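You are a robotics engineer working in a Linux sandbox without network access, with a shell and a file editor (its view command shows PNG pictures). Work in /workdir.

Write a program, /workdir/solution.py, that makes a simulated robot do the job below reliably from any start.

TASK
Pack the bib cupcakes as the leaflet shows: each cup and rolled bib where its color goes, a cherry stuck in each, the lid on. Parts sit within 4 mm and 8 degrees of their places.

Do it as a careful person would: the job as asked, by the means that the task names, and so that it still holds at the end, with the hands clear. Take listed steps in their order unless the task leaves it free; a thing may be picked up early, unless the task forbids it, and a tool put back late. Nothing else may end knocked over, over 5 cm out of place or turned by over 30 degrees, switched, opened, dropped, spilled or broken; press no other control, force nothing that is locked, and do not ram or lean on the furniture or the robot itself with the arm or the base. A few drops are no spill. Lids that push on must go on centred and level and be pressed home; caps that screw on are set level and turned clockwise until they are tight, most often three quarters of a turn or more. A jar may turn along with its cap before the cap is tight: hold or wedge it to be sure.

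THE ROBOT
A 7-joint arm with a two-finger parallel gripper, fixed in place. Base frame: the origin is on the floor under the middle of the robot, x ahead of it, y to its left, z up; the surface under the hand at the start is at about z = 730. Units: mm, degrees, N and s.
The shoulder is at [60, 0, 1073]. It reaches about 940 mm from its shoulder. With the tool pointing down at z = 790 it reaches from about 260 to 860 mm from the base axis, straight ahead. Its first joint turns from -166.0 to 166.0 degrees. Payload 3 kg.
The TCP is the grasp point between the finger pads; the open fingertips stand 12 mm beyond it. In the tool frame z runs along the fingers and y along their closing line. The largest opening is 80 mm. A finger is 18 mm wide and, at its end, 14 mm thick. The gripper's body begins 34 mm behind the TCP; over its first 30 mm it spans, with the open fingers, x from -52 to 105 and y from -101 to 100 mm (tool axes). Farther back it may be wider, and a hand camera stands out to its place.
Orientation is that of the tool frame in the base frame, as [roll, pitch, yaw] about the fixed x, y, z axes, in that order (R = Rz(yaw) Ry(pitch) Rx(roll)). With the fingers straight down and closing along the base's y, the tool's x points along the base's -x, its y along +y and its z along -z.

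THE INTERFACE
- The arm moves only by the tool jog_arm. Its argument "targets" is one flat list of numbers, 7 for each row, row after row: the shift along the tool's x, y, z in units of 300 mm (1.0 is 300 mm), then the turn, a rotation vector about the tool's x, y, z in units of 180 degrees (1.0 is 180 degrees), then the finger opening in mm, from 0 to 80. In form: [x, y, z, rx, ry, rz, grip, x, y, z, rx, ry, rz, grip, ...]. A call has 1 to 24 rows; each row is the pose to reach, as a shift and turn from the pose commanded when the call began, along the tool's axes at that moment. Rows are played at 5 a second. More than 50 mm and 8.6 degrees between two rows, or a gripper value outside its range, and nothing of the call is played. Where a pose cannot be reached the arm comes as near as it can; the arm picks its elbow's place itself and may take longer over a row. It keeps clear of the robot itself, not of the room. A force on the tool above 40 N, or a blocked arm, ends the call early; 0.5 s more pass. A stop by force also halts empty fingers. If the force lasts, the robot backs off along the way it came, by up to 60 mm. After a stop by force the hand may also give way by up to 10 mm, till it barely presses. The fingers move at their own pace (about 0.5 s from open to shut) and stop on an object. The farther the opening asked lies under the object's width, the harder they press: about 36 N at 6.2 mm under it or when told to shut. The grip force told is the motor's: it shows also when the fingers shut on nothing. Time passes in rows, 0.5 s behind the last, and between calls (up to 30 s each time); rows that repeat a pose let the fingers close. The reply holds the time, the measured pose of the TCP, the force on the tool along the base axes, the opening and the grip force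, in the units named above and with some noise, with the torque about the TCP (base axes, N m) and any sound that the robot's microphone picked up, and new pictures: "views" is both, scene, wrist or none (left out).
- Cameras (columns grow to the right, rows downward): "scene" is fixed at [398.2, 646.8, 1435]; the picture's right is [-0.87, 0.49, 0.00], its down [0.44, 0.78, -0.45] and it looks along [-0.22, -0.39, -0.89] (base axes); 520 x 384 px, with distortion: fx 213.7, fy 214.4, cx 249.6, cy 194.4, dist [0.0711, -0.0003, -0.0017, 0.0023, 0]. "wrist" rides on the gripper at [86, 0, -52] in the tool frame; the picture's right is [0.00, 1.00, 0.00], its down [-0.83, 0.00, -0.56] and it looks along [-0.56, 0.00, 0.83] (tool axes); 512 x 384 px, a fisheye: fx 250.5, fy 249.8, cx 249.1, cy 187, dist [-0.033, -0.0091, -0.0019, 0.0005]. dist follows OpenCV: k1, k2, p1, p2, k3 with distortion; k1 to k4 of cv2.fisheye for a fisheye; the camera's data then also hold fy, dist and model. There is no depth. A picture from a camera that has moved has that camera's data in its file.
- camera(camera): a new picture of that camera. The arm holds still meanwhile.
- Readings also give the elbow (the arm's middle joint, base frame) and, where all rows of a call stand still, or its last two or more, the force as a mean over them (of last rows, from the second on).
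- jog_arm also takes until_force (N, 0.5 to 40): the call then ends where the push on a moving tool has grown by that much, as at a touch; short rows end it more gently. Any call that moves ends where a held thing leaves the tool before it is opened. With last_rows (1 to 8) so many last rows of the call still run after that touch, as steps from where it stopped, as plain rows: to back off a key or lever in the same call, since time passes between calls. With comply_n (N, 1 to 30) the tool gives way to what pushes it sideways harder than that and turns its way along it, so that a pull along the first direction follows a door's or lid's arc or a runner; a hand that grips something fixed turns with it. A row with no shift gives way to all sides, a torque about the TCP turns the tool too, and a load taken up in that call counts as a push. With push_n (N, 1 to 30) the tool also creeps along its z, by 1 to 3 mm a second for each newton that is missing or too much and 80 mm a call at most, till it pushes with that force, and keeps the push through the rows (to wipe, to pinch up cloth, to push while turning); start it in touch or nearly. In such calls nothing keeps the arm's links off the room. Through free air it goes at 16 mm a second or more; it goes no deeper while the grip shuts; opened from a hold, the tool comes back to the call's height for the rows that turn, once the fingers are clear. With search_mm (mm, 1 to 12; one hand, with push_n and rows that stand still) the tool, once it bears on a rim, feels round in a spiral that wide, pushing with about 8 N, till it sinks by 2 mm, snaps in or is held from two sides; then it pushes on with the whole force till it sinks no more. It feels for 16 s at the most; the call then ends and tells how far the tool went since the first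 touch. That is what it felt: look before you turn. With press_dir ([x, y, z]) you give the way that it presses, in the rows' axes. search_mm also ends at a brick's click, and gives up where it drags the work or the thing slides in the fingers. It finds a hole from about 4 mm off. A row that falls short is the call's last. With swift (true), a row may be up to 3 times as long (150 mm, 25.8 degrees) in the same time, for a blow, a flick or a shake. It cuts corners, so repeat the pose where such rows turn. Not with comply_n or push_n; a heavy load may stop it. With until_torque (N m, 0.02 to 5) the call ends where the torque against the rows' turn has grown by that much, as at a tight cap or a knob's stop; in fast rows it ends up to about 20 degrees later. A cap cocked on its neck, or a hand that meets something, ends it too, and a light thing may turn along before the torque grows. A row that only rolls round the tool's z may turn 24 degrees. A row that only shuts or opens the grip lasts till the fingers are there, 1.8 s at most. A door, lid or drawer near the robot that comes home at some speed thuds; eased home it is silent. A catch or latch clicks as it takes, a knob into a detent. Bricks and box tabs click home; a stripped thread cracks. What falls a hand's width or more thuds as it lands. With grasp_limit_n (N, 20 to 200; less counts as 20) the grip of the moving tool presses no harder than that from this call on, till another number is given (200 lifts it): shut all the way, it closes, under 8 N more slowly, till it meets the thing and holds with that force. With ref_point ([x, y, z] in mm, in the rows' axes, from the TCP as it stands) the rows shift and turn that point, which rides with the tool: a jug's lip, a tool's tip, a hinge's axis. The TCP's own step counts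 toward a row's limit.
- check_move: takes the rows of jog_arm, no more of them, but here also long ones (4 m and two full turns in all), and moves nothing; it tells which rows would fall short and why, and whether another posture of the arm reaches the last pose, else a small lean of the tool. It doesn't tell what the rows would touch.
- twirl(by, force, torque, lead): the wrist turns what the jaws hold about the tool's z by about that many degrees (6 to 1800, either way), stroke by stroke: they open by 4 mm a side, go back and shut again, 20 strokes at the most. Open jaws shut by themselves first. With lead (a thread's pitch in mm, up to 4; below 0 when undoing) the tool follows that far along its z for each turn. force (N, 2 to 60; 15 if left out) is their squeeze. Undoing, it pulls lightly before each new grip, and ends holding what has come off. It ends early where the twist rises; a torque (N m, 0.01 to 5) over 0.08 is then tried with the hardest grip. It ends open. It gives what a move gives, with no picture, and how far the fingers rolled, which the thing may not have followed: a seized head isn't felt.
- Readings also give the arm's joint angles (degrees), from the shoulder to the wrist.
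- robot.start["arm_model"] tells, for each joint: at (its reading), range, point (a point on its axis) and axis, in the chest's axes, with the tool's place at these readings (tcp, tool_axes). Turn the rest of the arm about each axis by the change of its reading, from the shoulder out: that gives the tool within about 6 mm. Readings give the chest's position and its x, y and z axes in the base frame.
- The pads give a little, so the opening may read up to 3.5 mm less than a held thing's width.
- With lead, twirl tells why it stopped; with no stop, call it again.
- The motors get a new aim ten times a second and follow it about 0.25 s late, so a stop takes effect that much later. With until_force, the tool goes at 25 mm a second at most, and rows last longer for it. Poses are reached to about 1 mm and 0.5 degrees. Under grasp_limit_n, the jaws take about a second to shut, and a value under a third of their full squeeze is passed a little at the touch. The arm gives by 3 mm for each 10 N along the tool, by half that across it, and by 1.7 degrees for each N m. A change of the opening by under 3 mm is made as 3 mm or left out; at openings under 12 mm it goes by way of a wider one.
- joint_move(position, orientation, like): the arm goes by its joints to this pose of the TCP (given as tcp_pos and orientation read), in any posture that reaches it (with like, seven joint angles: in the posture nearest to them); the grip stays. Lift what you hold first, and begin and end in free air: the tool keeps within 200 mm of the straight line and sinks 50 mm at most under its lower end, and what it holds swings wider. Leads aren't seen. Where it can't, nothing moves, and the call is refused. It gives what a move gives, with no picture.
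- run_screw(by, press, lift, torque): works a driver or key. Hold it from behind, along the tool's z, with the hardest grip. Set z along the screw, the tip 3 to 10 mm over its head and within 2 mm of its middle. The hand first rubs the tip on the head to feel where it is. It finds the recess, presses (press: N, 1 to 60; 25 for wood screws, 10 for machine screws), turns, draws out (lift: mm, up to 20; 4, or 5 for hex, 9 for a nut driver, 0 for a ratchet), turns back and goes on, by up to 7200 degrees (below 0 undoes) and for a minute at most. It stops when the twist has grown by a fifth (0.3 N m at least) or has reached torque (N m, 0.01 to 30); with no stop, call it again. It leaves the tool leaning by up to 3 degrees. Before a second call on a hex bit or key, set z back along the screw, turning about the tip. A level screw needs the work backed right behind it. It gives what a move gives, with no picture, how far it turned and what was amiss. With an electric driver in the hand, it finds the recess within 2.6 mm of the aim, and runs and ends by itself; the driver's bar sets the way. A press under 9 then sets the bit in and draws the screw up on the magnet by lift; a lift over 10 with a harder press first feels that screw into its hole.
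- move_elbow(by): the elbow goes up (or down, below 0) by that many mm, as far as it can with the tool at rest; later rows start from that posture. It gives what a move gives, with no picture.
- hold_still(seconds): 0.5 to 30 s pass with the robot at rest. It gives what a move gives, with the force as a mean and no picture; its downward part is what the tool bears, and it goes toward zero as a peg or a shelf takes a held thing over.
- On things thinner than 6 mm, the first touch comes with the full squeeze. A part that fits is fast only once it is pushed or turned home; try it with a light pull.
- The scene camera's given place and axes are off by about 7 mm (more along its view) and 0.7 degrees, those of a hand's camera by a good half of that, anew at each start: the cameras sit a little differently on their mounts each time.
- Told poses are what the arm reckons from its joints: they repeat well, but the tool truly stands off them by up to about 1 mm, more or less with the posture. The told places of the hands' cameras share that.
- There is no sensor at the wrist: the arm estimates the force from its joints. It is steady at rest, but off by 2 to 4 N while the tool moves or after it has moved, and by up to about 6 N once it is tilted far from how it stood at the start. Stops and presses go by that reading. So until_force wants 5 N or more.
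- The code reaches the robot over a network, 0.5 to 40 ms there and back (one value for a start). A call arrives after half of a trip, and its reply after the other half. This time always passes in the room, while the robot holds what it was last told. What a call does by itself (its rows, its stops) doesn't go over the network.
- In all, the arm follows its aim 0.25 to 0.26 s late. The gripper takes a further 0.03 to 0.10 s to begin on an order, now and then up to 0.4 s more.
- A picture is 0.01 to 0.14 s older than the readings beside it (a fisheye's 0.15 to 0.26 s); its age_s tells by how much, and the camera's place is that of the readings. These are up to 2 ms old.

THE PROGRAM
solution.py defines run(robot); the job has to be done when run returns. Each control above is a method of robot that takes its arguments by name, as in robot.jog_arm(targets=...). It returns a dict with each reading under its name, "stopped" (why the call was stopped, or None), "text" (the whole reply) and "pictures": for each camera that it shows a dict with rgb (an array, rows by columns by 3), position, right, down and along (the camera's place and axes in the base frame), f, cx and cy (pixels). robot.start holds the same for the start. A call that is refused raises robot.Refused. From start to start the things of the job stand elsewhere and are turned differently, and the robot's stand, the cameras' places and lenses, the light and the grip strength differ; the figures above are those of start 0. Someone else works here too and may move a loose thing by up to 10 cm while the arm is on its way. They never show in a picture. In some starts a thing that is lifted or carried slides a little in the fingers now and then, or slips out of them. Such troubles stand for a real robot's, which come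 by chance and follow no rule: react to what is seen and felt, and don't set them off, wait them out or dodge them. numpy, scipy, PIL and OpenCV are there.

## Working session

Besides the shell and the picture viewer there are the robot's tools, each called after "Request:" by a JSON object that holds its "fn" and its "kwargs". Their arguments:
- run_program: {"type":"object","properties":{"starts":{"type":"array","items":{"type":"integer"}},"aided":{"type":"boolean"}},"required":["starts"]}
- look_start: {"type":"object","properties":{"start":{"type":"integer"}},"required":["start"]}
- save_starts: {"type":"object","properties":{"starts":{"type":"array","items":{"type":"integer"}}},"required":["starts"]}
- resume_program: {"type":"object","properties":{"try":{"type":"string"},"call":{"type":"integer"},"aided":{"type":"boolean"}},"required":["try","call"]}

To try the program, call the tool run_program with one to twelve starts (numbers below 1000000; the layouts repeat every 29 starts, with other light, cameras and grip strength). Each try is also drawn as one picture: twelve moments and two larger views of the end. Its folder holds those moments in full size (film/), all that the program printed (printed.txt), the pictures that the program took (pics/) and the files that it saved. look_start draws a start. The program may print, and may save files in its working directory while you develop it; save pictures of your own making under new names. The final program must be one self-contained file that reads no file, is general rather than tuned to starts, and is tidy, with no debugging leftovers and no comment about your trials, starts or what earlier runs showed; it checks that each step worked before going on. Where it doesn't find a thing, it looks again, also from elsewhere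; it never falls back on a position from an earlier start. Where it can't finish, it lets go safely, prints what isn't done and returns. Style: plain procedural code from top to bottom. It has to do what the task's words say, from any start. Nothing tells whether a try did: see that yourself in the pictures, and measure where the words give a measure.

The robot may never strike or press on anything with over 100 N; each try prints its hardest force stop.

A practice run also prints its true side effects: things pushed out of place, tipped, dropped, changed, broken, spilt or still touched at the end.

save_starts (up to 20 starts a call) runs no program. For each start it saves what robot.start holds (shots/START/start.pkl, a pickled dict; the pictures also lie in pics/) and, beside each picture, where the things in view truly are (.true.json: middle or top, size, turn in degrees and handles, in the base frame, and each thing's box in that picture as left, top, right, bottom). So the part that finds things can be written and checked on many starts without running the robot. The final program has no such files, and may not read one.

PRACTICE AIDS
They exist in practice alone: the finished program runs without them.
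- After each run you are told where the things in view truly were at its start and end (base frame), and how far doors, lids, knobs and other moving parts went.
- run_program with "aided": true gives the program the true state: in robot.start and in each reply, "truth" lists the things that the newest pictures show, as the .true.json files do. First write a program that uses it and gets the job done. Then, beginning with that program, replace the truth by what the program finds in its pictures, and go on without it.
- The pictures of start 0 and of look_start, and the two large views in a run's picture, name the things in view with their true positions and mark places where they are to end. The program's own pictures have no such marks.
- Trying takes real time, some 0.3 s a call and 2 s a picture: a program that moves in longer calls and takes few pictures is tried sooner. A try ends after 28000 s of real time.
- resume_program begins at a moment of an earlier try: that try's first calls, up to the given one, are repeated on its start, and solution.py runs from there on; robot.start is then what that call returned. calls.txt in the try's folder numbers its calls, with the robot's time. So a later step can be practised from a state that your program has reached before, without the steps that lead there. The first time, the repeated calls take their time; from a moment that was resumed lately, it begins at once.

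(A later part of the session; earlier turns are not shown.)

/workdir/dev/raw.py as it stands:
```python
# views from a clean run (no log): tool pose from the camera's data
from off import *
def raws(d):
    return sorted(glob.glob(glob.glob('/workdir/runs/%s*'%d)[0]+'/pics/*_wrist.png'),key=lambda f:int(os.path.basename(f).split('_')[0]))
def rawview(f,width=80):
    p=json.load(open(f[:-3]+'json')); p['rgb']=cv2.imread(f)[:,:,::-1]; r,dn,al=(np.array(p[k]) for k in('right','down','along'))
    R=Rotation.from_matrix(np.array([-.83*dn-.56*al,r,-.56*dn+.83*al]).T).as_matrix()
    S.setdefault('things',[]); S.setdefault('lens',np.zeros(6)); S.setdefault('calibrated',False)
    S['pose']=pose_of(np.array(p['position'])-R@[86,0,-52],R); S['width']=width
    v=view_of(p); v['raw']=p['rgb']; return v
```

View /workdir/dev/a.png

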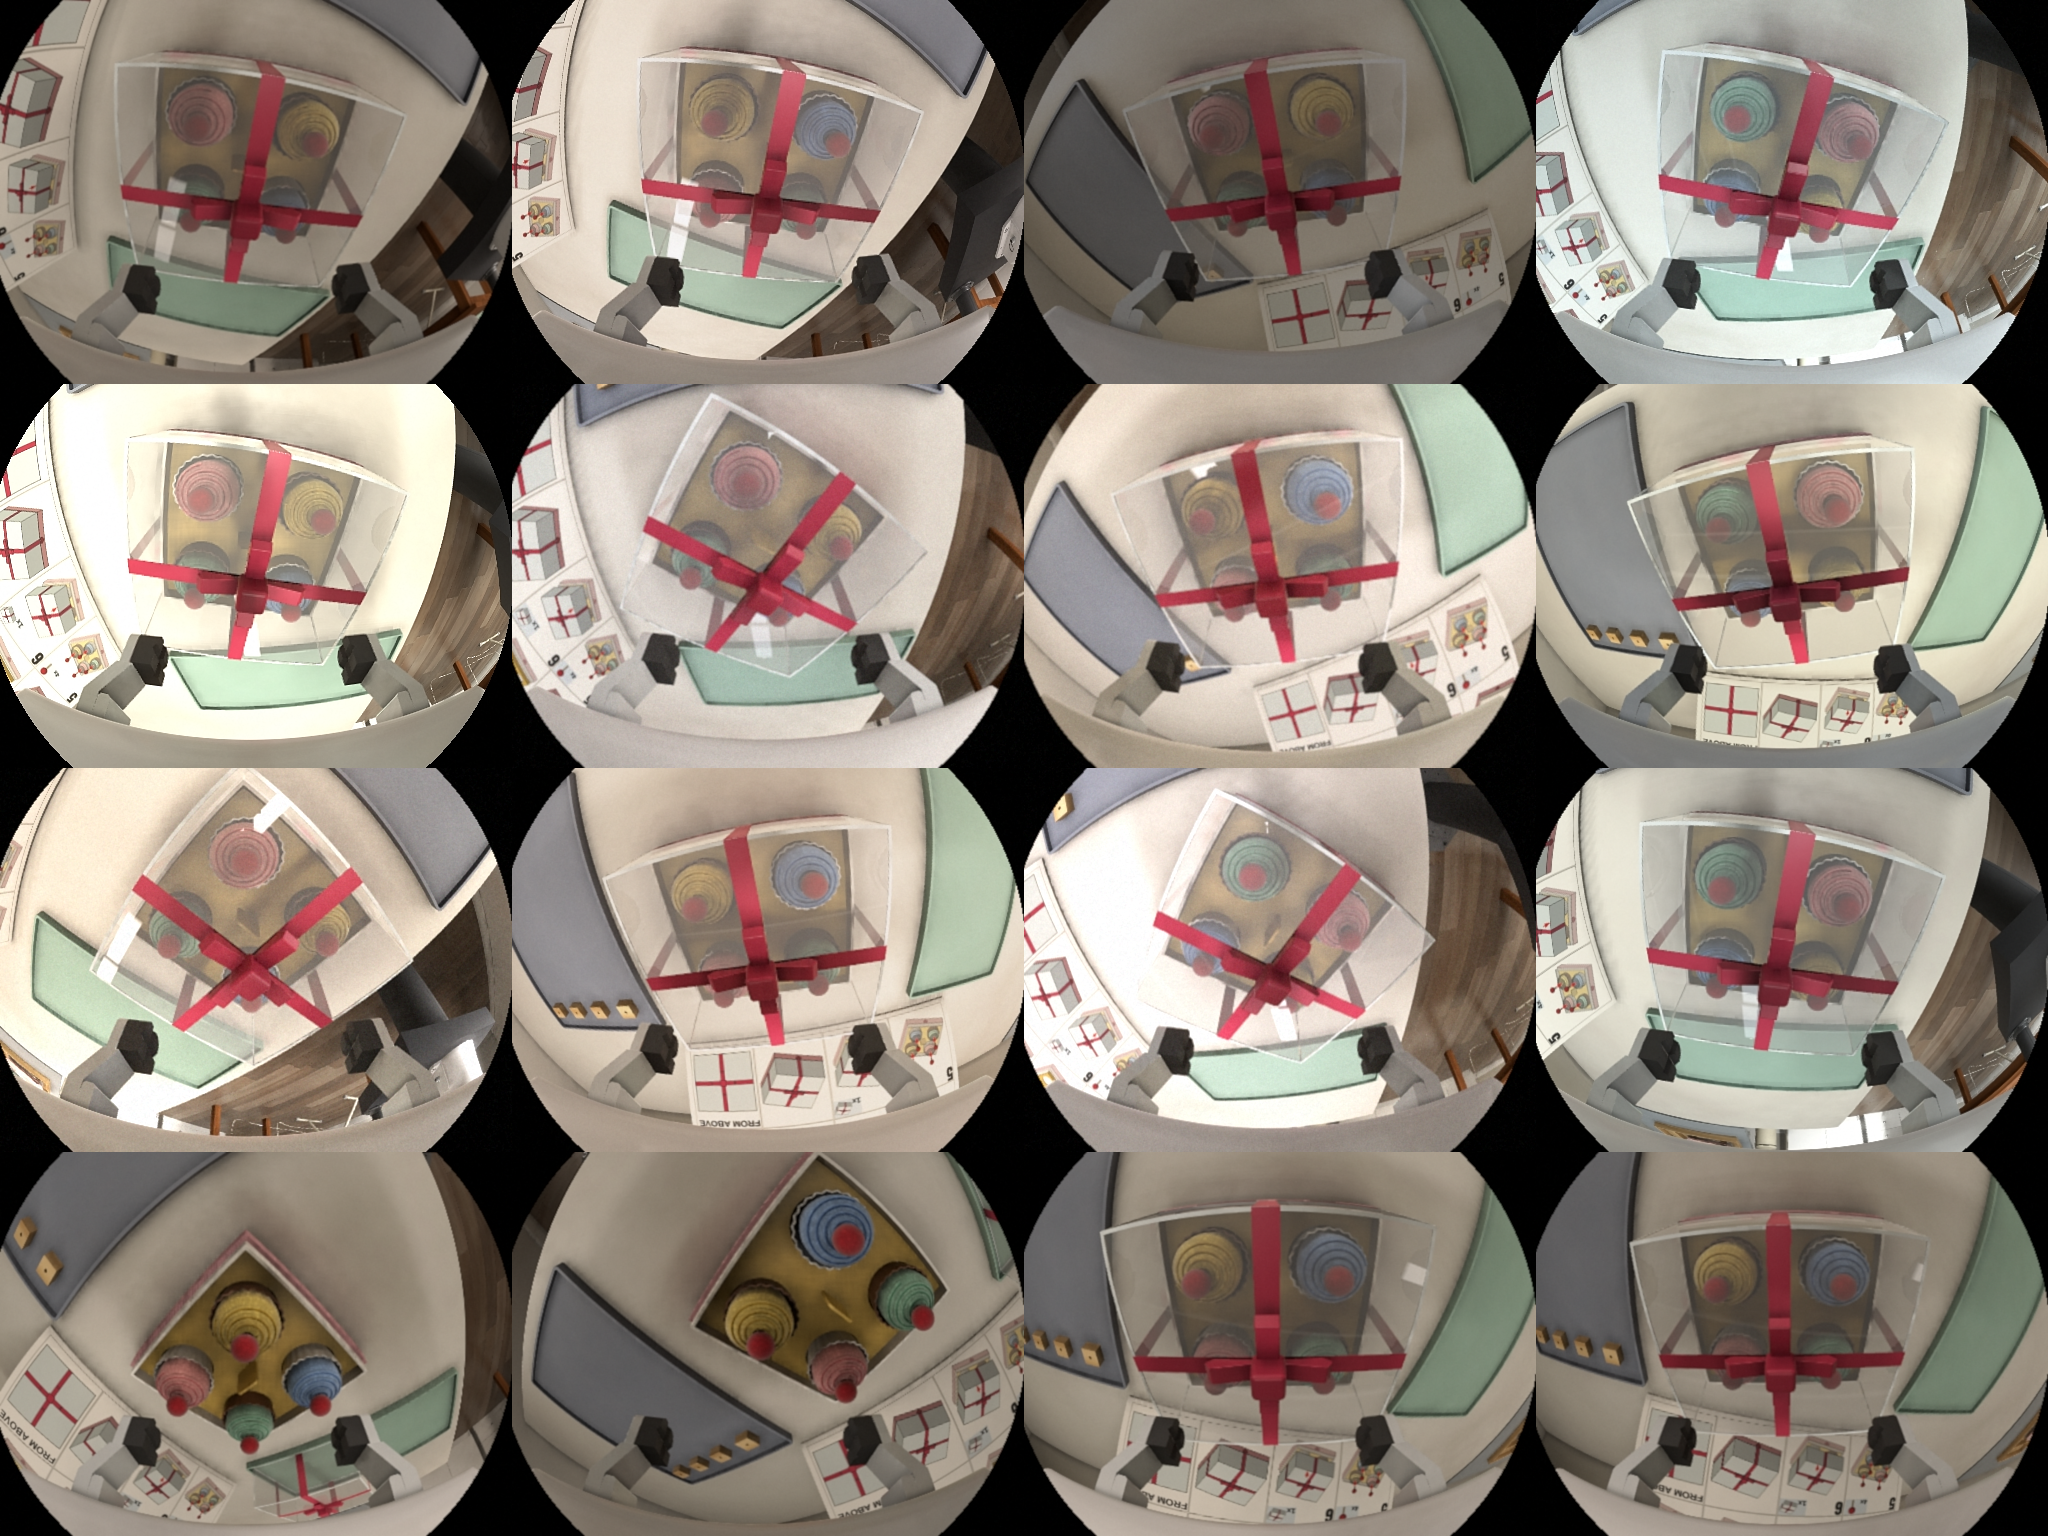

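Request:
{"fn": "run_program", "kwargs": {"starts": [292,293,294,295,296,297,298,299,300,301,302,303], "aided": false}}

```text
start 292: the program ran to its end; ended at 888 s after 417 calls; force stops 0; side effects: none; picture: runs/045_start292/film.png
truly, at the start (base frame, mm): cupcake box middle [377.0, 544.0, 748.0], turned 170.0 degrees; card insert middle [123.0, 687.0, 759.0], turned -53.0 degrees; clear lid middle [277.0, 802.0, 783.0], turned -53.0 degrees; baking cup middle [467.0, 318.0, 754.0], turned 91.0 degrees; rolled bib middle [658.0, 366.0, 763.0], turned 65.0 degrees; felt cherry pick middle [620.0, 496.0, 741.0], turned 134.0 degrees; baking cup middle [606.0, 177.0, 754.0], turned -24.0 degrees; rolled bib middle [538.0, 373.0, 763.0], turned 25.0 degrees; felt cherry pick middle [686.0, 434.0, 741.0], turned -143.0 degrees; baking cup middle [597.0, 314.0, 754.0], turned -45.0 degrees; rolled bib middle [563.0, 242.0, 763.0], turned -146.0 degrees; felt cherry pick middle [699.0, 302.0, 741.0], turned 176.0 degrees; baking cup middle [605.0, 439.0, 754.0], turned -45.0 degrees; rolled bib middle [655.0, 255.0, 763.0], turned 165.0 degrees; felt cherry pick middle [734.0, 375.0, 741.0], turned -133.0 degrees; bib tray middle [626.0, 343.0, 739.0], turned -45.0 degrees
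truly, at the end (base frame, mm): cupcake box middle [377.0, 544.0, 748.0], turned 170.0 degrees; card insert middle [377.0, 544.0, 758.0], turned -10.0 degrees; clear lid middle [376.0, 544.0, 800.0], turned -10.0 degrees; baking cup middle [344.0, 591.0, 753.0], turned -157.0 degrees; rolled bib middle [408.0, 496.0, 765.0], turned 70.0 degrees; felt cherry pick middle [408.0, 497.0, 791.0], turned -161.0 degrees; baking cup middle [424.0, 578.0, 753.0], turned -110.0 degrees; rolled bib middle [329.0, 511.0, 765.0], turned 29.0 degrees; felt cherry pick middle [343.0, 592.0, 791.0], turned -115.0 degrees; baking cup middle [330.0, 512.0, 753.0], turned -10.0 degrees; rolled bib middle [423.0, 577.0, 765.0], turned -139.0 degrees; felt cherry pick middle [424.0, 576.0, 791.0], turned -115.0 degrees; baking cup middle [409.0, 497.0, 753.0], turned -26.0 degrees; rolled bib middle [344.0, 592.0, 765.0], turned 172.0 degrees; felt cherry pick middle [329.0, 512.0, 791.0], turned -90.0 degrees; lid tray middle [202.0, 746.0, 736.0], turned -53.0 degrees
Trouble: the arm stopped: stopped in row 16: the held thing left the tool; the commanded pose is now the measured one.
The box is packed.

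start 293: the program ran to its end; ended at 635 s after 335 calls; force stops 0; side effects: none; picture: runs/045_start293/film.png
truly, at the start (base frame, mm): cupcake box middle [332.0, 527.0, 748.0], turned 40.0 degrees; card insert middle [88.0, 643.0, 759.0], turned -50.0 degrees; clear lid middle [237.0, 766.0, 783.0], turned -50.0 degrees; baking cup middle [401.0, 306.0, 754.0], turned -45.0 degrees; rolled bib middle [596.0, 361.0, 763.0], turned 45.0 degrees; felt cherry pick middle [590.0, 500.0, 757.0], turned -45.0 degrees; baking cup middle [571.0, 233.0, 754.0], turned -120.0 degrees; rolled bib middle [467.0, 373.0, 763.0], turned 25.0 degrees; felt cherry pick middle [631.0, 458.0, 757.0], turned -45.0 degrees; baking cup middle [526.0, 314.0, 754.0], turned -45.0 degrees; rolled bib middle [460.0, 247.0, 763.0], turned 95.0 degrees; felt cherry pick middle [672.0, 418.0, 757.0], turned -45.0 degrees; baking cup middle [522.0, 445.0, 754.0], turned -14.0 degrees; rolled bib middle [638.0, 279.0, 763.0], turned -62.0 degrees; felt cherry pick middle [662.0, 341.0, 741.0], turned 123.0 degrees; bib tray middle [555.0, 343.0, 739.0], turned -45.0 degrees
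truly, at the end (base frame, mm): cupcake box middle [332.0, 527.0, 748.0], turned 40.0 degrees; card insert middle [332.0, 527.0, 758.0], turned -140.0 degrees; clear lid middle [333.0, 527.0, 800.0], turned -50.0 degrees; baking cup middle [275.0, 532.0, 753.0], turned -95.0 degrees; rolled bib middle [274.0, 532.0, 765.0], turned 40.0 degrees; felt cherry pick middle [327.0, 469.0, 791.0], turned -37.0 degrees; baking cup middle [327.0, 470.0, 753.0], turned -124.0 degrees; rolled bib middle [337.0, 584.0, 765.0], turned 32.0 degrees; felt cherry pick middle [274.0, 531.0, 791.0], turned -35.0 degrees; baking cup middle [337.0, 585.0, 753.0], turned -36.0 degrees; rolled bib middle [326.0, 470.0, 765.0], turned 94.0 degrees; felt cherry pick middle [389.0, 522.0, 791.0], turned -48.0 degrees; baking cup middle [389.0, 523.0, 753.0], turned -16.0 degrees; rolled bib middle [389.0, 523.0, 765.0], turned -67.0 degrees; felt cherry pick middle [337.0, 585.0, 791.0], turned -154.0 degrees; lid tray middle [164.0, 706.0, 736.0], turned -50.0 degrees
The box is packed.

start 294: the program ran to its end; ended at 1100 s after 486 calls; force stops 0; side effects: none; picture: runs/045_start294/film.png
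truly, at the start (base frame, mm): cupcake box middle [344.0, 576.0, 748.0], turned -106.0 degrees; card insert middle [95.0, 718.0, 759.0], turned -52.0 degrees; clear lid middle [248.0, 837.0, 783.0], turned -52.0 degrees; baking cup middle [444.0, 323.0, 754.0], turned -45.0 degrees; rolled bib middle [623.0, 385.0, 763.0], turned -105.0 degrees; felt cherry pick middle [663.0, 443.0, 741.0], turned 43.0 degrees; baking cup middle [580.0, 212.0, 754.0], turned -144.0 degrees; rolled bib middle [530.0, 393.0, 763.0], turned -48.0 degrees; felt cherry pick middle [664.0, 337.0, 741.0], turned 114.0 degrees; baking cup middle [569.0, 331.0, 754.0], turned -45.0 degrees; rolled bib middle [503.0, 264.0, 763.0], turned 95.0 degrees; felt cherry pick middle [745.0, 361.0, 741.0], turned 39.0 degrees; baking cup middle [577.0, 456.0, 754.0], turned -45.0 degrees; rolled bib middle [628.0, 272.0, 763.0], turned 165.0 degrees; felt cherry pick middle [725.0, 325.0, 741.0], turned 124.0 degrees
truly, at the end (base frame, mm): cupcake box middle [343.0, 573.0, 748.0], turned -105.0 degrees; card insert middle [343.0, 573.0, 758.0], turned -105.0 degrees; clear lid middle [342.0, 574.0, 800.0], turned -105.0 degrees; baking cup middle [293.0, 546.0, 753.0], turned -59.0 degrees; rolled bib middle [391.0, 602.0, 765.0], turned -106.0 degrees; felt cherry pick middle [291.0, 547.0, 791.0], turned -148.0 degrees; baking cup middle [314.0, 623.0, 753.0], turned -161.0 degrees; rolled bib middle [370.0, 522.0, 765.0], turned -48.0 degrees; felt cherry pick middle [313.0, 622.0, 791.0], turned -120.0 degrees; baking cup middle [371.0, 523.0, 753.0], turned 1.0 degrees; rolled bib middle [314.0, 622.0, 765.0], turned 98.0 degrees; felt cherry pick middle [392.0, 602.0, 791.0], turned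 90.0 degrees; baking cup middle [392.0, 601.0, 753.0], turned 21.0 degrees; rolled bib middle [291.0, 547.0, 765.0], turned 63.0 degrees; felt cherry pick middle [371.0, 521.0, 791.0], turned 52.0 degrees; lid tray middle [173.0, 779.0, 736.0], turned -52.0 degrees
Trouble: the blue bib has moved.
The box is packed.

start 295: the program ran to its end; ended at 870 s after 395 calls; force stops 0; side effects: none; picture: runs/045_start295/film.png
truly, at the start (base frame, mm): cupcake box middle [368.0, 553.0, 748.0], turned 107.0 degrees; card insert middle [172.0, 700.0, 759.0], turned -44.0 degrees; clear lid middle [306.0, 839.0, 783.0], turned -44.0 degrees; baking cup middle [507.0, 342.0, 754.0], turned -45.0 degrees; rolled bib middle [699.0, 416.0, 763.0], turned -45.0 degrees; felt cherry pick middle [768.0, 372.0, 741.0], turned 165.0 degrees; baking cup middle [615.0, 201.0, 754.0], turned -19.0 degrees; rolled bib middle [573.0, 408.0, 763.0], turned 25.0 degrees; felt cherry pick middle [682.0, 511.0, 741.0], turned 53.0 degrees; baking cup middle [632.0, 349.0, 754.0], turned -45.0 degrees; rolled bib middle [566.0, 283.0, 763.0], turned 95.0 degrees; felt cherry pick middle [743.0, 437.0, 741.0], turned -174.0 degrees; baking cup middle [643.0, 462.0, 754.0], turned 135.0 degrees; rolled bib middle [691.0, 291.0, 763.0], turned 165.0 degrees; felt cherry pick middle [713.0, 475.0, 741.0], turned 6.0 degrees
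truly, at the end (base frame, mm): cupcake box middle [368.0, 552.0, 748.0], turned 107.0 degrees; card insert middle [368.0, 552.0, 758.0], turned -73.0 degrees; clear lid middle [368.0, 551.0, 800.0], turned -73.0 degrees; baking cup middle [395.0, 602.0, 753.0], turned 2.0 degrees; rolled bib middle [340.0, 500.0, 765.0], turned -44.0 degrees; felt cherry pick middle [417.0, 524.0, 791.0], turned -162.0 degrees; baking cup middle [419.0, 525.0, 753.0], turned -93.0 degrees; rolled bib middle [317.0, 577.0, 765.0], turned 25.0 degrees; felt cherry pick middle [318.0, 576.0, 791.0], turned 0.0 degrees; baking cup middle [318.0, 578.0, 753.0], turned -43.0 degrees; rolled bib middle [418.0, 524.0, 765.0], turned 97.0 degrees; felt cherry pick middle [396.0, 602.0, 791.0], turned -152.0 degrees; baking cup middle [341.0, 501.0, 753.0], turned 167.0 degrees; rolled bib middle [395.0, 601.0, 765.0], turned 167.0 degrees; felt cherry pick middle [341.0, 500.0, 791.0], turned -171.0 degrees; lid tray middle [241.0, 772.0, 736.0], turned -44.0 degrees
Trouble: the white cup is not where it was.
The box is packed.

start 296: the program ran to its end; ended at 617 s after 318 calls; force stops 0; side effects: none; picture: runs/045_start296/film.png
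truly, at the start (base frame, mm): cupcake box middle [281.0, 506.0, 748.0], turned 133.0 degrees; card insert middle [30.0, 619.0, 759.0], turned -45.0 degrees; clear lid middle [166.0, 756.0, 783.0], turned -45.0 degrees; baking cup middle [519.0, 424.0, 754.0], turned 38.0 degrees; rolled bib middle [557.0, 345.0, 763.0], turned -45.0 degrees; felt cherry pick middle [582.0, 268.0, 741.0], turned 170.0 degrees; baking cup middle [470.0, 177.0, 754.0], turned -124.0 degrees; rolled bib middle [389.0, 314.0, 763.0], turned -156.0 degrees; felt cherry pick middle [596.0, 423.0, 757.0], turned -45.0 degrees; baking cup middle [502.0, 291.0, 754.0], turned -114.0 degrees; rolled bib middle [351.0, 254.0, 763.0], turned 49.0 degrees; felt cherry pick middle [637.0, 382.0, 757.0], turned -45.0 degrees; baking cup middle [624.0, 309.0, 754.0], turned -146.0 degrees; rolled bib middle [549.0, 220.0, 763.0], turned 165.0 degrees; felt cherry pick middle [678.0, 341.0, 757.0], turned -45.0 degrees; bib tray middle [520.0, 308.0, 739.0], turned -45.0 degrees
truly, at the end (base frame, mm): cupcake box middle [282.0, 506.0, 748.0], turned 133.0 degrees; card insert middle [282.0, 507.0, 758.0], turned -46.0 degrees; clear lid middle [282.0, 506.0, 800.0], turned -46.0 degrees; baking cup middle [284.0, 564.0, 753.0], turned 109.0 degrees; rolled bib middle [279.0, 450.0, 765.0], turned -47.0 degrees; felt cherry pick middle [224.0, 508.0, 791.0], turned -151.0 degrees; baking cup middle [224.0, 508.0, 753.0], turned 7.0 degrees; rolled bib middle [224.0, 507.0, 765.0], turned -159.0 degrees; felt cherry pick middle [283.0, 564.0, 791.0], turned -44.0 degrees; baking cup middle [339.0, 506.0, 753.0], turned -116.0 degrees; rolled bib middle [338.0, 507.0, 765.0], turned 16.0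 degrees; felt cherry pick middle [279.0, 449.0, 791.0], turned -46.0 degrees; baking cup middle [280.0, 449.0, 753.0], turned -30.0 degrees; rolled bib middle [282.0, 564.0, 765.0], turned 163.0 degrees; felt cherry pick middle [338.0, 506.0, 791.0], turned -45.0 degrees; bib cupcake leaflet middle [513.0, 732.0, 863.0], turned -45.0 degrees
The box is packed.

start 297: the program ran to its end; ended at 789 s after 384 calls; force stops 0; side effects: none; picture: runs/045_start297/film.png
truly, at the start (base frame, mm): cupcake box middle [596.0, 178.0, 748.0], turned -99.0 degrees; card insert middle [509.0, 467.0, 759.0], turned -90.0 degrees; clear lid middle [702.0, 467.0, 783.0], turned -90.0 degrees; baking cup middle [500.0, -17.0, 754.0], turned -90.0 degrees; rolled bib middle [670.0, -206.0, 763.0], turned -94.0 degrees; felt cherry pick middle [669.0, -84.0, 741.0], turned 122.0 degrees; baking cup middle [500.0, -183.0, 754.0], turned -90.0 degrees; rolled bib middle [577.0, -3.0, 763.0], turned -82.0 degrees; felt cherry pick middle [712.0, -85.0, 741.0], turned 133.0 degrees; baking cup middle [594.0, -100.0, 754.0], turned -90.0 degrees; rolled bib middle [490.0, -92.0, 763.0], turned -166.0 degrees; felt cherry pick middle [671.0, -10.0, 741.0], turned -75.0 degrees; baking cup middle [726.0, 2.0, 754.0], turned 87.0 degrees; rolled bib middle [704.0, -137.0, 763.0], turned 81.0 degrees; felt cherry pick middle [726.0, -206.0, 741.0], turned 65.0 degrees; bib tray middle [635.0, -100.0, 739.0], turned -90.0 degrees
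truly, at the end (base frame, mm): cupcake box middle [595.0, 177.0, 748.0], turned -99.0 degrees; card insert middle [595.0, 177.0, 758.0], turned -99.0 degrees; clear lid middle [595.0, 177.0, 800.0], turned -99.0 degrees; baking cup middle [641.0, 212.0, 753.0], turned -25.0 degrees; rolled bib middle [640.0, 212.0, 765.0], turned -103.0 degrees; felt cherry pick middle [640.0, 212.0, 791.0], turned -144.0 degrees; baking cup middle [628.0, 131.0, 753.0], turned 68.0 degrees; rolled bib middle [626.0, 131.0, 765.0], turned -79.0 degrees; felt cherry pick middle [548.0, 143.0, 791.0], turned 141.0 degrees; baking cup middle [561.0, 225.0, 753.0], turned -84.0 degrees; rolled bib middle [561.0, 226.0, 765.0], turned -161.0 degrees; felt cherry pick middle [561.0, 227.0, 791.0], turned 157.0 degrees; baking cup middle [548.0, 143.0, 753.0], turned 50.0 degrees; rolled bib middle [547.0, 143.0, 765.0], turned 87.0 degrees; felt cherry pick middle [626.0, 130.0, 791.0], turned 48.0 degrees; bib tray middle [635.0, -100.0, 739.0], turned -90.0 degrees
The box is packed.

start 298: the program ran to its end; ended at 713 s after 350 calls; force stops 0; side effects: none; picture: runs/045_start298/film.png
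truly, at the start (base frame, mm): cupcake box middle [408.0, 425.0, 748.0], turned -146.0 degrees; card insert middle [136.0, 614.0, 759.0], turned -45.0 degrees; clear lid middle [274.0, 749.0, 783.0], turned -45.0 degrees; baking cup middle [472.0, 235.0, 754.0], turned -45.0 degrees; rolled bib middle [663.0, 310.0, 763.0], turned -45.0 degrees; felt cherry pick middle [661.0, 429.0, 757.0], turned -45.0 degrees; baking cup middle [589.0, 118.0, 754.0], turned -45.0 degrees; rolled bib middle [538.0, 302.0, 763.0], turned 25.0 degrees; felt cherry pick middle [702.0, 388.0, 757.0], turned -45.0 degrees; baking cup middle [597.0, 243.0, 754.0], turned -45.0 degrees; rolled bib middle [530.0, 177.0, 763.0], turned 95.0 degrees; felt cherry pick middle [743.0, 347.0, 757.0], turned -45.0 degrees; baking cup middle [605.0, 368.0, 754.0], turned -45.0 degrees; rolled bib middle [715.0, 231.0, 763.0], turned 0.0 degrees; felt cherry pick middle [671.0, 180.0, 741.0], turned -79.0 degrees; bib tray middle [626.0, 272.0, 739.0], turned -45.0 degrees
truly, at the end (base frame, mm): cupcake box middle [409.0, 425.0, 748.0], turned -146.0 degrees; card insert middle [409.0, 425.0, 758.0], turned 34.0 degrees; clear lid middle [409.0, 425.0, 800.0], turned -56.0 degrees; baking cup middle [466.0, 414.0, 753.0], turned -49.0 degrees; rolled bib middle [465.0, 414.0, 765.0], turned -42.0 degrees; felt cherry pick middle [351.0, 436.0, 791.0], turned -42.0 degrees; baking cup middle [421.0, 481.0, 753.0], turned -40.0 degrees; rolled bib middle [397.0, 369.0, 765.0], turned 29.0 degrees; felt cherry pick middle [419.0, 481.0, 791.0], turned -42.0 degrees; baking cup middle [397.0, 369.0, 753.0], turned 21.0 degrees; rolled bib middle [419.0, 482.0, 765.0], turned 99.0 degrees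; felt cherry pick middle [465.0, 413.0, 791.0], turned -41.0 degrees; baking cup middle [352.0, 436.0, 753.0], turned -99.0 degrees; rolled bib middle [351.0, 436.0, 765.0], turned 2.0 degrees; felt cherry pick middle [397.0, 370.0, 791.0], turned 177.0 degrees; bib tray middle [626.0, 272.0, 739.0], turned -45.0 degrees
Trouble: the brown cup is not where it was.
The box is packed.

start 299: the program ran to its end; ended at 663 s after 339 calls; force stops 0; side effects: none; picture: runs/045_start299/film.png
truly, at the start (base frame, mm): cupcake box middle [402.0, 569.0, 748.0], turned 67.0 degrees; card insert middle [130.0, 644.0, 757.0], turned 128.0 degrees; clear lid middle [286.0, 803.0, 783.0], turned -44.0 degrees; baking cup middle [675.0, 271.0, 754.0], turned -4.0 degrees; rolled bib middle [663.0, 380.0, 763.0], turned -45.0 degrees; felt cherry pick middle [661.0, 500.0, 757.0], turned -45.0 degrees; baking cup middle [589.0, 189.0, 754.0], turned -45.0 degrees; rolled bib middle [538.0, 373.0, 763.0], turned 25.0 degrees; felt cherry pick middle [457.0, 331.0, 741.0], turned 133.0 degrees; baking cup middle [597.0, 314.0, 754.0], turned -45.0 degrees; rolled bib middle [530.0, 247.0, 763.0], turned 95.0 degrees; felt cherry pick middle [743.0, 418.0, 757.0], turned -45.0 degrees; baking cup middle [605.0, 439.0, 754.0], turned -45.0 degrees; rolled bib middle [745.0, 320.0, 763.0], turned 118.0 degrees; felt cherry pick middle [784.0, 376.0, 757.0], turned -45.0 degrees; bib tray middle [626.0, 343.0, 739.0], turned -45.0 degrees
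truly, at the end (base frame, mm): cupcake box middle [402.0, 569.0, 748.0], turned 66.0 degrees; card insert middle [403.0, 569.0, 758.0], turned 66.0 degrees; clear lid middle [402.0, 569.0, 800.0], turned -24.0 degrees; baking cup middle [455.0, 589.0, 753.0], turned -28.0 degrees; rolled bib middle [348.0, 547.0, 765.0], turned -39.0 degrees; felt cherry pick middle [424.0, 514.0, 791.0], turned -42.0 degrees; baking cup middle [423.0, 515.0, 753.0], turned 51.0 degrees; rolled bib middle [381.0, 622.0, 765.0], turned 19.0 degrees; felt cherry pick middle [382.0, 622.0, 791.0], turned -122.0 degrees; baking cup middle [381.0, 622.0, 753.0], turned -70.0 degrees; rolled bib middle [424.0, 514.0, 765.0], turned 103.0 degrees; felt cherry pick middle [349.0, 547.0, 791.0], turned -37.0 degrees; baking cup middle [349.0, 547.0, 753.0], turned -144.0 degrees; rolled bib middle [455.0, 588.0, 765.0], turned 110.0 degrees; felt cherry pick middle [455.0, 587.0, 791.0], turned -39.0 degrees; lid tray middle [221.0, 735.0, 736.0], turned -44.0 degrees
The box is packed.

start 300: the program ran to its end; ended at 838 s after 395 calls; force stops 0; side effects: none; picture: runs/045_start300/film.png
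truly, at the start (base frame, mm): cupcake box middle [307.0, 570.0, 748.0], turned 149.0 degrees; card insert middle [66.0, 679.0, 759.0], turned -41.0 degrees; clear lid middle [193.0, 824.0, 783.0], turned -41.0 degrees; baking cup middle [401.0, 306.0, 754.0], turned -45.0 degrees; rolled bib middle [593.0, 380.0, 763.0], turned -45.0 degrees; felt cherry pick middle [647.0, 399.0, 741.0], turned 70.0 degrees; baking cup middle [518.0, 189.0, 754.0], turned -45.0 degrees; rolled bib middle [467.0, 373.0, 763.0], turned 25.0 degrees; felt cherry pick middle [612.0, 316.0, 741.0], turned 117.0 degrees; baking cup middle [526.0, 314.0, 754.0], turned -45.0 degrees; rolled bib middle [460.0, 247.0, 763.0], turned 95.0 degrees; felt cherry pick middle [652.0, 333.0, 741.0], turned -130.0 degrees; baking cup middle [534.0, 439.0, 754.0], turned -45.0 degrees; rolled bib middle [585.0, 255.0, 763.0], turned 165.0 degrees; felt cherry pick middle [674.0, 306.0, 741.0], turned 108.0 degrees; lid tray middle [131.0, 754.0, 736.0], turned -41.0 degrees
truly, at the end (base frame, mm): cupcake box middle [307.0, 570.0, 748.0], turned 149.0 degrees; card insert middle [307.0, 571.0, 758.0], turned -31.0 degrees; clear lid middle [307.0, 570.0, 800.0], turned -31.0 degrees; baking cup middle [321.0, 515.0, 753.0], turned -47.0 degrees; rolled bib middle [320.0, 515.0, 765.0], turned -50.0 degrees; felt cherry pick middle [320.0, 514.0, 791.0], turned -175.0 degrees; baking cup middle [251.0, 558.0, 753.0], turned -44.0 degrees; rolled bib middle [251.0, 558.0, 765.0], turned 24.0 degrees; felt cherry pick middle [362.0, 586.0, 791.0], turned -152.0 degrees; baking cup middle [363.0, 584.0, 753.0], turned 59.0 degrees; rolled bib middle [362.0, 585.0, 765.0], turned 92.0 degrees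; felt cherry pick middle [292.0, 627.0, 791.0], turned -90.0 degrees; baking cup middle [293.0, 627.0, 753.0], turned 36.0 degrees; rolled bib middle [292.0, 626.0, 765.0], turned 166.0 degrees; felt cherry pick middle [251.0, 558.0, 791.0], turned -112.0 degrees; lid tray middle [131.0, 754.0, 736.0], turned -41.0 degrees
Trouble: the hand met something on its way to the brown cup.
Trouble: the cherry is not where it was.
The box is packed.

start 301: the program ran to its end; ended at 684 s after 331 calls; force stops 0; side effects: none; picture: runs/045_start301/film.png
truly, at the start (base frame, mm): cupcake box middle [625.0, 107.0, 748.0], turned -71.0 degrees; card insert middle [518.0, 360.0, 759.0], turned -94.0 degrees; clear lid middle [711.0, 348.0, 783.0], turned -94.0 degrees; baking cup middle [500.0, -117.0, 754.0], turned -90.0 degrees; rolled bib middle [669.0, -185.0, 763.0], turned -83.0 degrees; felt cherry pick middle [770.0, -114.0, 757.0], turned -90.0 degrees; baking cup middle [500.0, -283.0, 754.0], turned -90.0 degrees; rolled bib middle [594.0, -117.0, 763.0], turned -20.0 degrees; felt cherry pick middle [770.0, -172.0, 757.0], turned -90.0 degrees; baking cup middle [594.0, -200.0, 754.0], turned -90.0 degrees; rolled bib middle [500.0, -200.0, 763.0], turned 50.0 degrees; felt cherry pick middle [723.0, -176.0, 741.0], turned -63.0 degrees; baking cup middle [688.0, -117.0, 754.0], turned -90.0 degrees; rolled bib middle [690.0, -289.0, 763.0], turned 23.0 degrees; felt cherry pick middle [580.0, -293.0, 741.0], turned -60.0 degrees; lid tray middle [617.0, 354.0, 736.0], turned -94.0 degrees
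truly, at the end (base frame, mm): cupcake box middle [625.0, 107.0, 748.0], turned -71.0 degrees; card insert middle [625.0, 107.0, 758.0], turned -71.0 degrees; clear lid middle [625.0, 108.0, 800.0], turned -71.0 degrees; baking cup middle [650.0, 160.0, 753.0], turned -87.0 degrees; rolled bib middle [649.0, 161.0, 765.0], turned -82.0 degrees; felt cherry pick middle [572.0, 132.0, 791.0], turned -85.0 degrees; baking cup middle [677.0, 84.0, 753.0], turned -116.0 degrees; rolled bib middle [678.0, 85.0, 765.0], turned -14.0 degrees; felt cherry pick middle [597.0, 58.0, 791.0], turned -86.0 degrees; baking cup middle [573.0, 132.0, 753.0], turned -88.0 degrees; rolled bib middle [573.0, 132.0, 765.0], turned 57.0 degrees; felt cherry pick middle [649.0, 162.0, 791.0], turned 175.0 degrees; baking cup middle [599.0, 57.0, 753.0], turned -72.0 degrees; rolled bib middle [598.0, 58.0, 765.0], turned 26.0 degrees; felt cherry pick middle [677.0, 85.0, 791.0], turned 173.0 degrees; lid tray middle [617.0, 354.0, 736.0], turned -94.0 degrees
Trouble: the white cup is not where it was.
The box is packed.

start 302: the program ran to its end; ended at 665 s after 339 calls; force stops 0; side effects: none; picture: runs/045_start302/film.png
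truly, at the start (base frame, mm): cupcake box middle [378.0, 548.0, 748.0], turned -46.0 degrees; card insert middle [128.0, 693.0, 759.0], turned -47.0 degrees; clear lid middle [269.0, 826.0, 783.0], turned -47.0 degrees; baking cup middle [445.0, 301.0, 754.0], turned -25.0 degrees; rolled bib middle [663.0, 380.0, 763.0], turned -45.0 degrees; felt cherry pick middle [661.0, 500.0, 757.0], turned -45.0 degrees; baking cup middle [589.0, 189.0, 754.0], turned -45.0 degrees; rolled bib middle [538.0, 373.0, 763.0], turned 25.0 degrees; felt cherry pick middle [702.0, 458.0, 757.0], turned -45.0 degrees; baking cup middle [610.0, 327.0, 754.0], turned -156.0 degrees; rolled bib middle [530.0, 247.0, 763.0], turned 95.0 degrees; felt cherry pick middle [718.0, 338.0, 741.0], turned -79.0 degrees; baking cup middle [591.0, 448.0, 754.0], turned -104.0 degrees; rolled bib middle [680.0, 271.0, 763.0], turned -20.0 degrees; felt cherry pick middle [748.0, 373.0, 741.0], turned 173.0 degrees
truly, at the end (base frame, mm): cupcake box middle [378.0, 548.0, 748.0], turned -46.0 degrees; card insert middle [378.0, 548.0, 758.0], turned -45.0 degrees; clear lid middle [379.0, 548.0, 800.0], turned 45.0 degrees; baking cup middle [378.0, 492.0, 753.0], turned -14.0 degrees; rolled bib middle [379.0, 607.0, 765.0], turned -42.0 degrees; felt cherry pick middle [319.0, 550.0, 791.0], turned -39.0 degrees; baking cup middle [320.0, 550.0, 753.0], turned -58.0 degrees; rolled bib middle [436.0, 549.0, 765.0], turned 24.0 degrees; felt cherry pick middle [378.0, 490.0, 791.0], turned -44.0 degrees; baking cup middle [437.0, 549.0, 753.0], turned 154.0 degrees; rolled bib middle [319.0, 551.0, 765.0], turned 94.0 degrees; felt cherry pick middle [378.0, 607.0, 791.0], turned -105.0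 degrees; baking cup middle [379.0, 606.0, 753.0], turned -28.0 degrees; rolled bib middle [378.0, 491.0, 765.0], turned -19.0 degrees; felt cherry pick middle [436.0, 550.0, 791.0], turned -166.0 degrees; lid tray middle [200.0, 762.0, 736.0], turned -47.0 degrees
The box is packed.

start 303: the program ran to its end; ended at 708 s after 343 calls; force stops 0; side effects: none; picture: runs/045_start303/film.png
truly, at the start (base frame, mm): cupcake box middle [484.0, 450.0, 748.0], turned -95.0 degrees; card insert middle [181.0, 518.0, 757.0], turned 142.0 degrees; clear lid middle [332.0, 699.0, 783.0], turned -45.0 degrees; baking cup middle [790.0, 210.0, 754.0], turned -49.0 degrees; rolled bib middle [512.0, 203.0, 763.0], turned -137.0 degrees; felt cherry pick middle [712.0, 371.0, 757.0], turned -46.0 degrees; baking cup middle [636.0, 35.0, 754.0], turned 156.0 degrees; rolled bib middle [597.0, 269.0, 763.0], turned -93.0 degrees; felt cherry pick middle [746.0, 275.0, 741.0], turned -67.0 degrees; baking cup middle [645.0, 187.0, 754.0], turned -46.0 degrees; rolled bib middle [557.0, 109.0, 763.0], turned 25.0 degrees; baking cup middle [686.0, 318.0, 754.0], turned 46.0 degrees; rolled bib middle [730.0, 153.0, 763.0], turned 155.0 degrees; felt cherry pick middle [669.0, 253.0, 741.0], turned -13.0 degrees; bib tray middle [674.0, 215.0, 739.0], turned -46.0 degrees
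truly, at the end (base frame, mm): cupcake box middle [484.0, 450.0, 748.0], turned -94.0 degrees; card insert middle [485.0, 450.0, 758.0], turned 86.0 degrees; clear lid middle [485.0, 450.0, 800.0], turned -4.0 degrees; baking cup middle [528.0, 487.0, 753.0], turned -39.0 degrees; rolled bib middle [528.0, 485.0, 765.0], turned -138.0 degrees; felt cherry pick middle [441.0, 412.0, 791.0], turned -52.0 degrees; baking cup middle [448.0, 494.0, 753.0], turned 166.0 degrees; rolled bib middle [522.0, 405.0, 765.0], turned -98.0 degrees; felt cherry pick middle [523.0, 404.0, 791.0], turned -169.0 degrees; baking cup middle [523.0, 406.0, 753.0], turned 84.0 degrees; rolled bib middle [446.0, 494.0, 765.0], turned 19.0 degrees; felt cherry pick middle [446.0, 493.0, 791.0], turned -51.0 degrees; baking cup middle [441.0, 412.0, 753.0], turned 41.0 degrees; rolled bib middle [440.0, 412.0, 765.0], turned 153.0 degrees; felt cherry pick middle [528.0, 486.0, 791.0], turned -154.0 degrees; lid tray middle [265.0, 633.0, 736.0], turned -45.0 degrees
The box is packed.
```

```bash
cd /workdir; cmp solution.py dev/clean_v3.py && echo same; cat dev/m44.py | head -30; cat dev/meas.py; cat dev/colchk.py; ls; ls tries 2>/dev/null | tail -5
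```

```text
same
from meas import check
D={
280:((712,93,-169),(712,93,-169),(712,93,-79),(664,126,744,141,680,46,760,61),(759,62,679,45,743,141,665,127),(664,126,680,44,758,61)),
281:((407,494,-34),(406,494,-34),(407,495,-34),(394,551,462,504,350,484,416,439),(393,551,462,505,349,485,415,439),(394,551,462,506,349,484,415,438)),
282:((368,539,114),(369,539,115),(369,539,-65),(349,485,316,559,423,519,389,594),(348,485,315,558,423,517,388,594),(347,484,316,558,389,594,423,517)),
283:((357,578,115),(357,578,-64),(357,578,-65),(375,633,409,559,303,598,337,524),(336,524,302,598,410,559,375,634),(336,523,375,633,411,558,303,598)),
284:((488,506,-151),(488,506,29),(489,506,-61),(433,522,504,562,474,451,545,490),(544,490,472,451,503,561,431,522),(431,523,473,450,503,561,544,489)),
285:((371,615,-173),(371,615,7),(370,616,-83),(325,651,336,570,406,661,416,580),(415,579,335,570,405,661,325,651),(415,578,335,570,326,650,405,662)),
286:((485,499,-157),(485,500,23),(485,499,-66),(432,521,506,554,464,446,538,480),(539,479,463,447,505,553,431,521),(538,479,506,553,432,522,463,446)),
287:((373,533,53),(373,533,-127),(373,533,53),(430,542,366,591,381,477,316,525),(317,524,365,590,380,476,431,542),(365,589,317,524,380,476,431,543)),
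288:((479,521,-137),(479,521,43),(479,520,-47),(422,523,481,579,478,463,537,519),(537,520,477,463,481,578,423,523),(482,578,423,523,537,519,477,464)),
289:((485,597,-135),(485,597,45),(485,596,45),(428,597,486,655,485,539,543,597),(542,597,484,539,485,654,427,596),(426,596,486,654,542,597,484,540)),
290:((387,505,92),(387,505,-88),(387,505,-88),(426,547,428,465,346,543,348,463),(347,463,345,544,428,465,426,546),(426,545,345,544,428,464,346,464)),
291:((447,439,128),(447,439,-52),(447,438,-52),(454,497,505,433,390,445,440,383),(439,383,389,444,504,432,455,496),(503,432,390,445,440,382,454,496)),
}
check(D)
from colchk import *
colours('044',{k:v[0] for k,v in D.items()})
ims=[cv2.imread(raws('044_start%d'%n)[-1]) for n in D]; F=raws('044_start280'); ims+=[cv2.imread(f) for f in (F[-9],F[-8],F[-3],F[-2])]
tile(ims,4)
import numpy as np,sys
def check(D):
    for k,(box,ins,lid,cups,bibs,cher) in D.items():
        a=np.radians(box[2]); R=np.array([[np.cos(a),-np.sin(a)],[np.sin(a),np.cos(a)]]); c=np.array(box[:2])
        def off(P):
            q=(np.array(P,float).reshape(-1,2)-c)@R
            assert len({tuple(np.sign(x)) for x in q})==len(q)
            return '%.1f(%d)'%(np.linalg.norm(abs(q)-40.5,axis=1).max(),len(q))
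        w=lambda x:abs((x-box[2]+45)%90-45)
        print(k,'insert %.1f/%d deg'%(np.linalg.norm(ins[:2]-c),w(ins[2])),'lid %.1f/%d deg'%(np.linalg.norm(lid[:2]-c),w(lid[2])),'cups',off(cups),'bibs',off(bibs),'cherries',off(cher))
if __name__=='__main__': check({
256:((370,615,-173),(371,615,7),(370,614,-83),(325,652,335,571,407,661,416,580),(416,580,334,571,406,661,325,651),(406,660,334,572,325,650,416,579)),
257:((484,500,-157),(484,500,23),(485,500,-67),(431,521,505,553,463,447,537,480),(537,479,462,446,505,554,432,522),(537,480,431,521,506,554,463,446)),
258:((373,534,53),(373,534,-127),(373,533,-37),(430,542,366,591,381,476,316,525),(315,525,366,590,380,475,430,540),(367,590,380,476,315,524,431,541)),
259:((481,522,-138),(481,521,42),(481,522,-48),(424,523,484,579,479,465,538,520),(538,519,480,464,484,578,423,523),(484,579,423,524,538,520,479,464)),
260:((485,597,-135),(484,596,45),(484,596,45),(428,595,485,654,485,539,542,596),(542,596,483,539,485,652,426,595),(543,596,426,594,483,540,486,653)),
261:((386,505,91),(386,505,-88),(386,506,-89),(426,547,427,465,344,545,348,463),(348,464,344,544,427,465,425,548),(425,547,343,545,427,464,349,464)),
262:((446,438,128),(446,438,-52),(447,438,-52),(453,495,503,430,389,444,439,379),(439,378,390,443,503,431,453,495),(503,430,390,443,439,379,454,495)),
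263:((376,544,170),(377,545,-11),(375,544,-10),(344,592,424,577,330,513,408,498),(409,498,330,512,423,576,346,592),(330,513,409,497,422,576,345,592)),
264:((332,527,40),(332,527,-140),(333,526,-50),(274,533,326,470,337,584,389,522),(275,533,337,583,326,469,388,522),(275,532,387,521,326,468,336,584)),
265:((344,576,-106),(345,576,-106),(344,576,-106),(296,547,317,625,372,526,395,604),(394,604,372,525,317,625,294,547),(294,548,317,625,393,604,373,526)),
266:((367,552,107),(368,553,-73),(367,551,17),(395,602,419,525,318,580,341,502),(340,502,317,579,418,524,395,602),(417,524,317,580,395,603,340,503)),
267:((282,507,133),(282,506,-47),(282,507,-47),(225,508,338,503,279,450),(280,449,224,509,339,504,285,565),(224,509,285,564,339,503,280,448)),
})
# colours at the four places of the box (true box pose), in the last pictures of a run without the lid
from raw import *
def colours(run,B):
    for n,box in B.items():
        S.clear(); F=raws('%s_start%d'%(run,n)); V=[rawview(f) for f in F[:8]]
        balance([v for v in V if v['tool']['p'][2]>1040]); b=make('box',[box[0],box[1],730],rz(box[2]))
        res={}
        for f in F[::-1]:
            v=rawview(f)
            if size(v['p'][:2]-b['p'][:2])>130 or v['p'][2]>1000: continue
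            for key,z,r,names in (('bibs',52,15,('green','blue','pink','yellow')),('cups',8,9,('brown','white'))):
                out=[]
                for place,cup,bib in PLAN:
                    P=world(b,np.array([[*place,z if key=='bibs' else 40]])+ring(0,r,1,None,24)[0])
                    s={c:sample(shade(v,c)*v['open'],project(v,P)).mean() for c in names}
                    c=max(s,key=s.get); out.append(c if s[c]>.5 else None)
                if all(out): res.setdefault(key,out)
            if len(res)==2: break
        print(n,res,'OK' if res=={'bibs':[p[2] for p in PLAN],'cups':[p[1] for p in PLAN]} else 'CHECK')
if __name__=='__main__':
    colours('042',{256:(370,615,-173),257:(484,500,-157),258:(373,534,53),259:(481,522,-138),260:(485,597,-135),261:(386,505,91),262:(446,438,128),263:(376,544,170),264:(332,527,40),265:(344,576,-106),266:(367,552,107),267:(282,507,133)})
dev
pics
runs
shots
solution.py
src
start0
```

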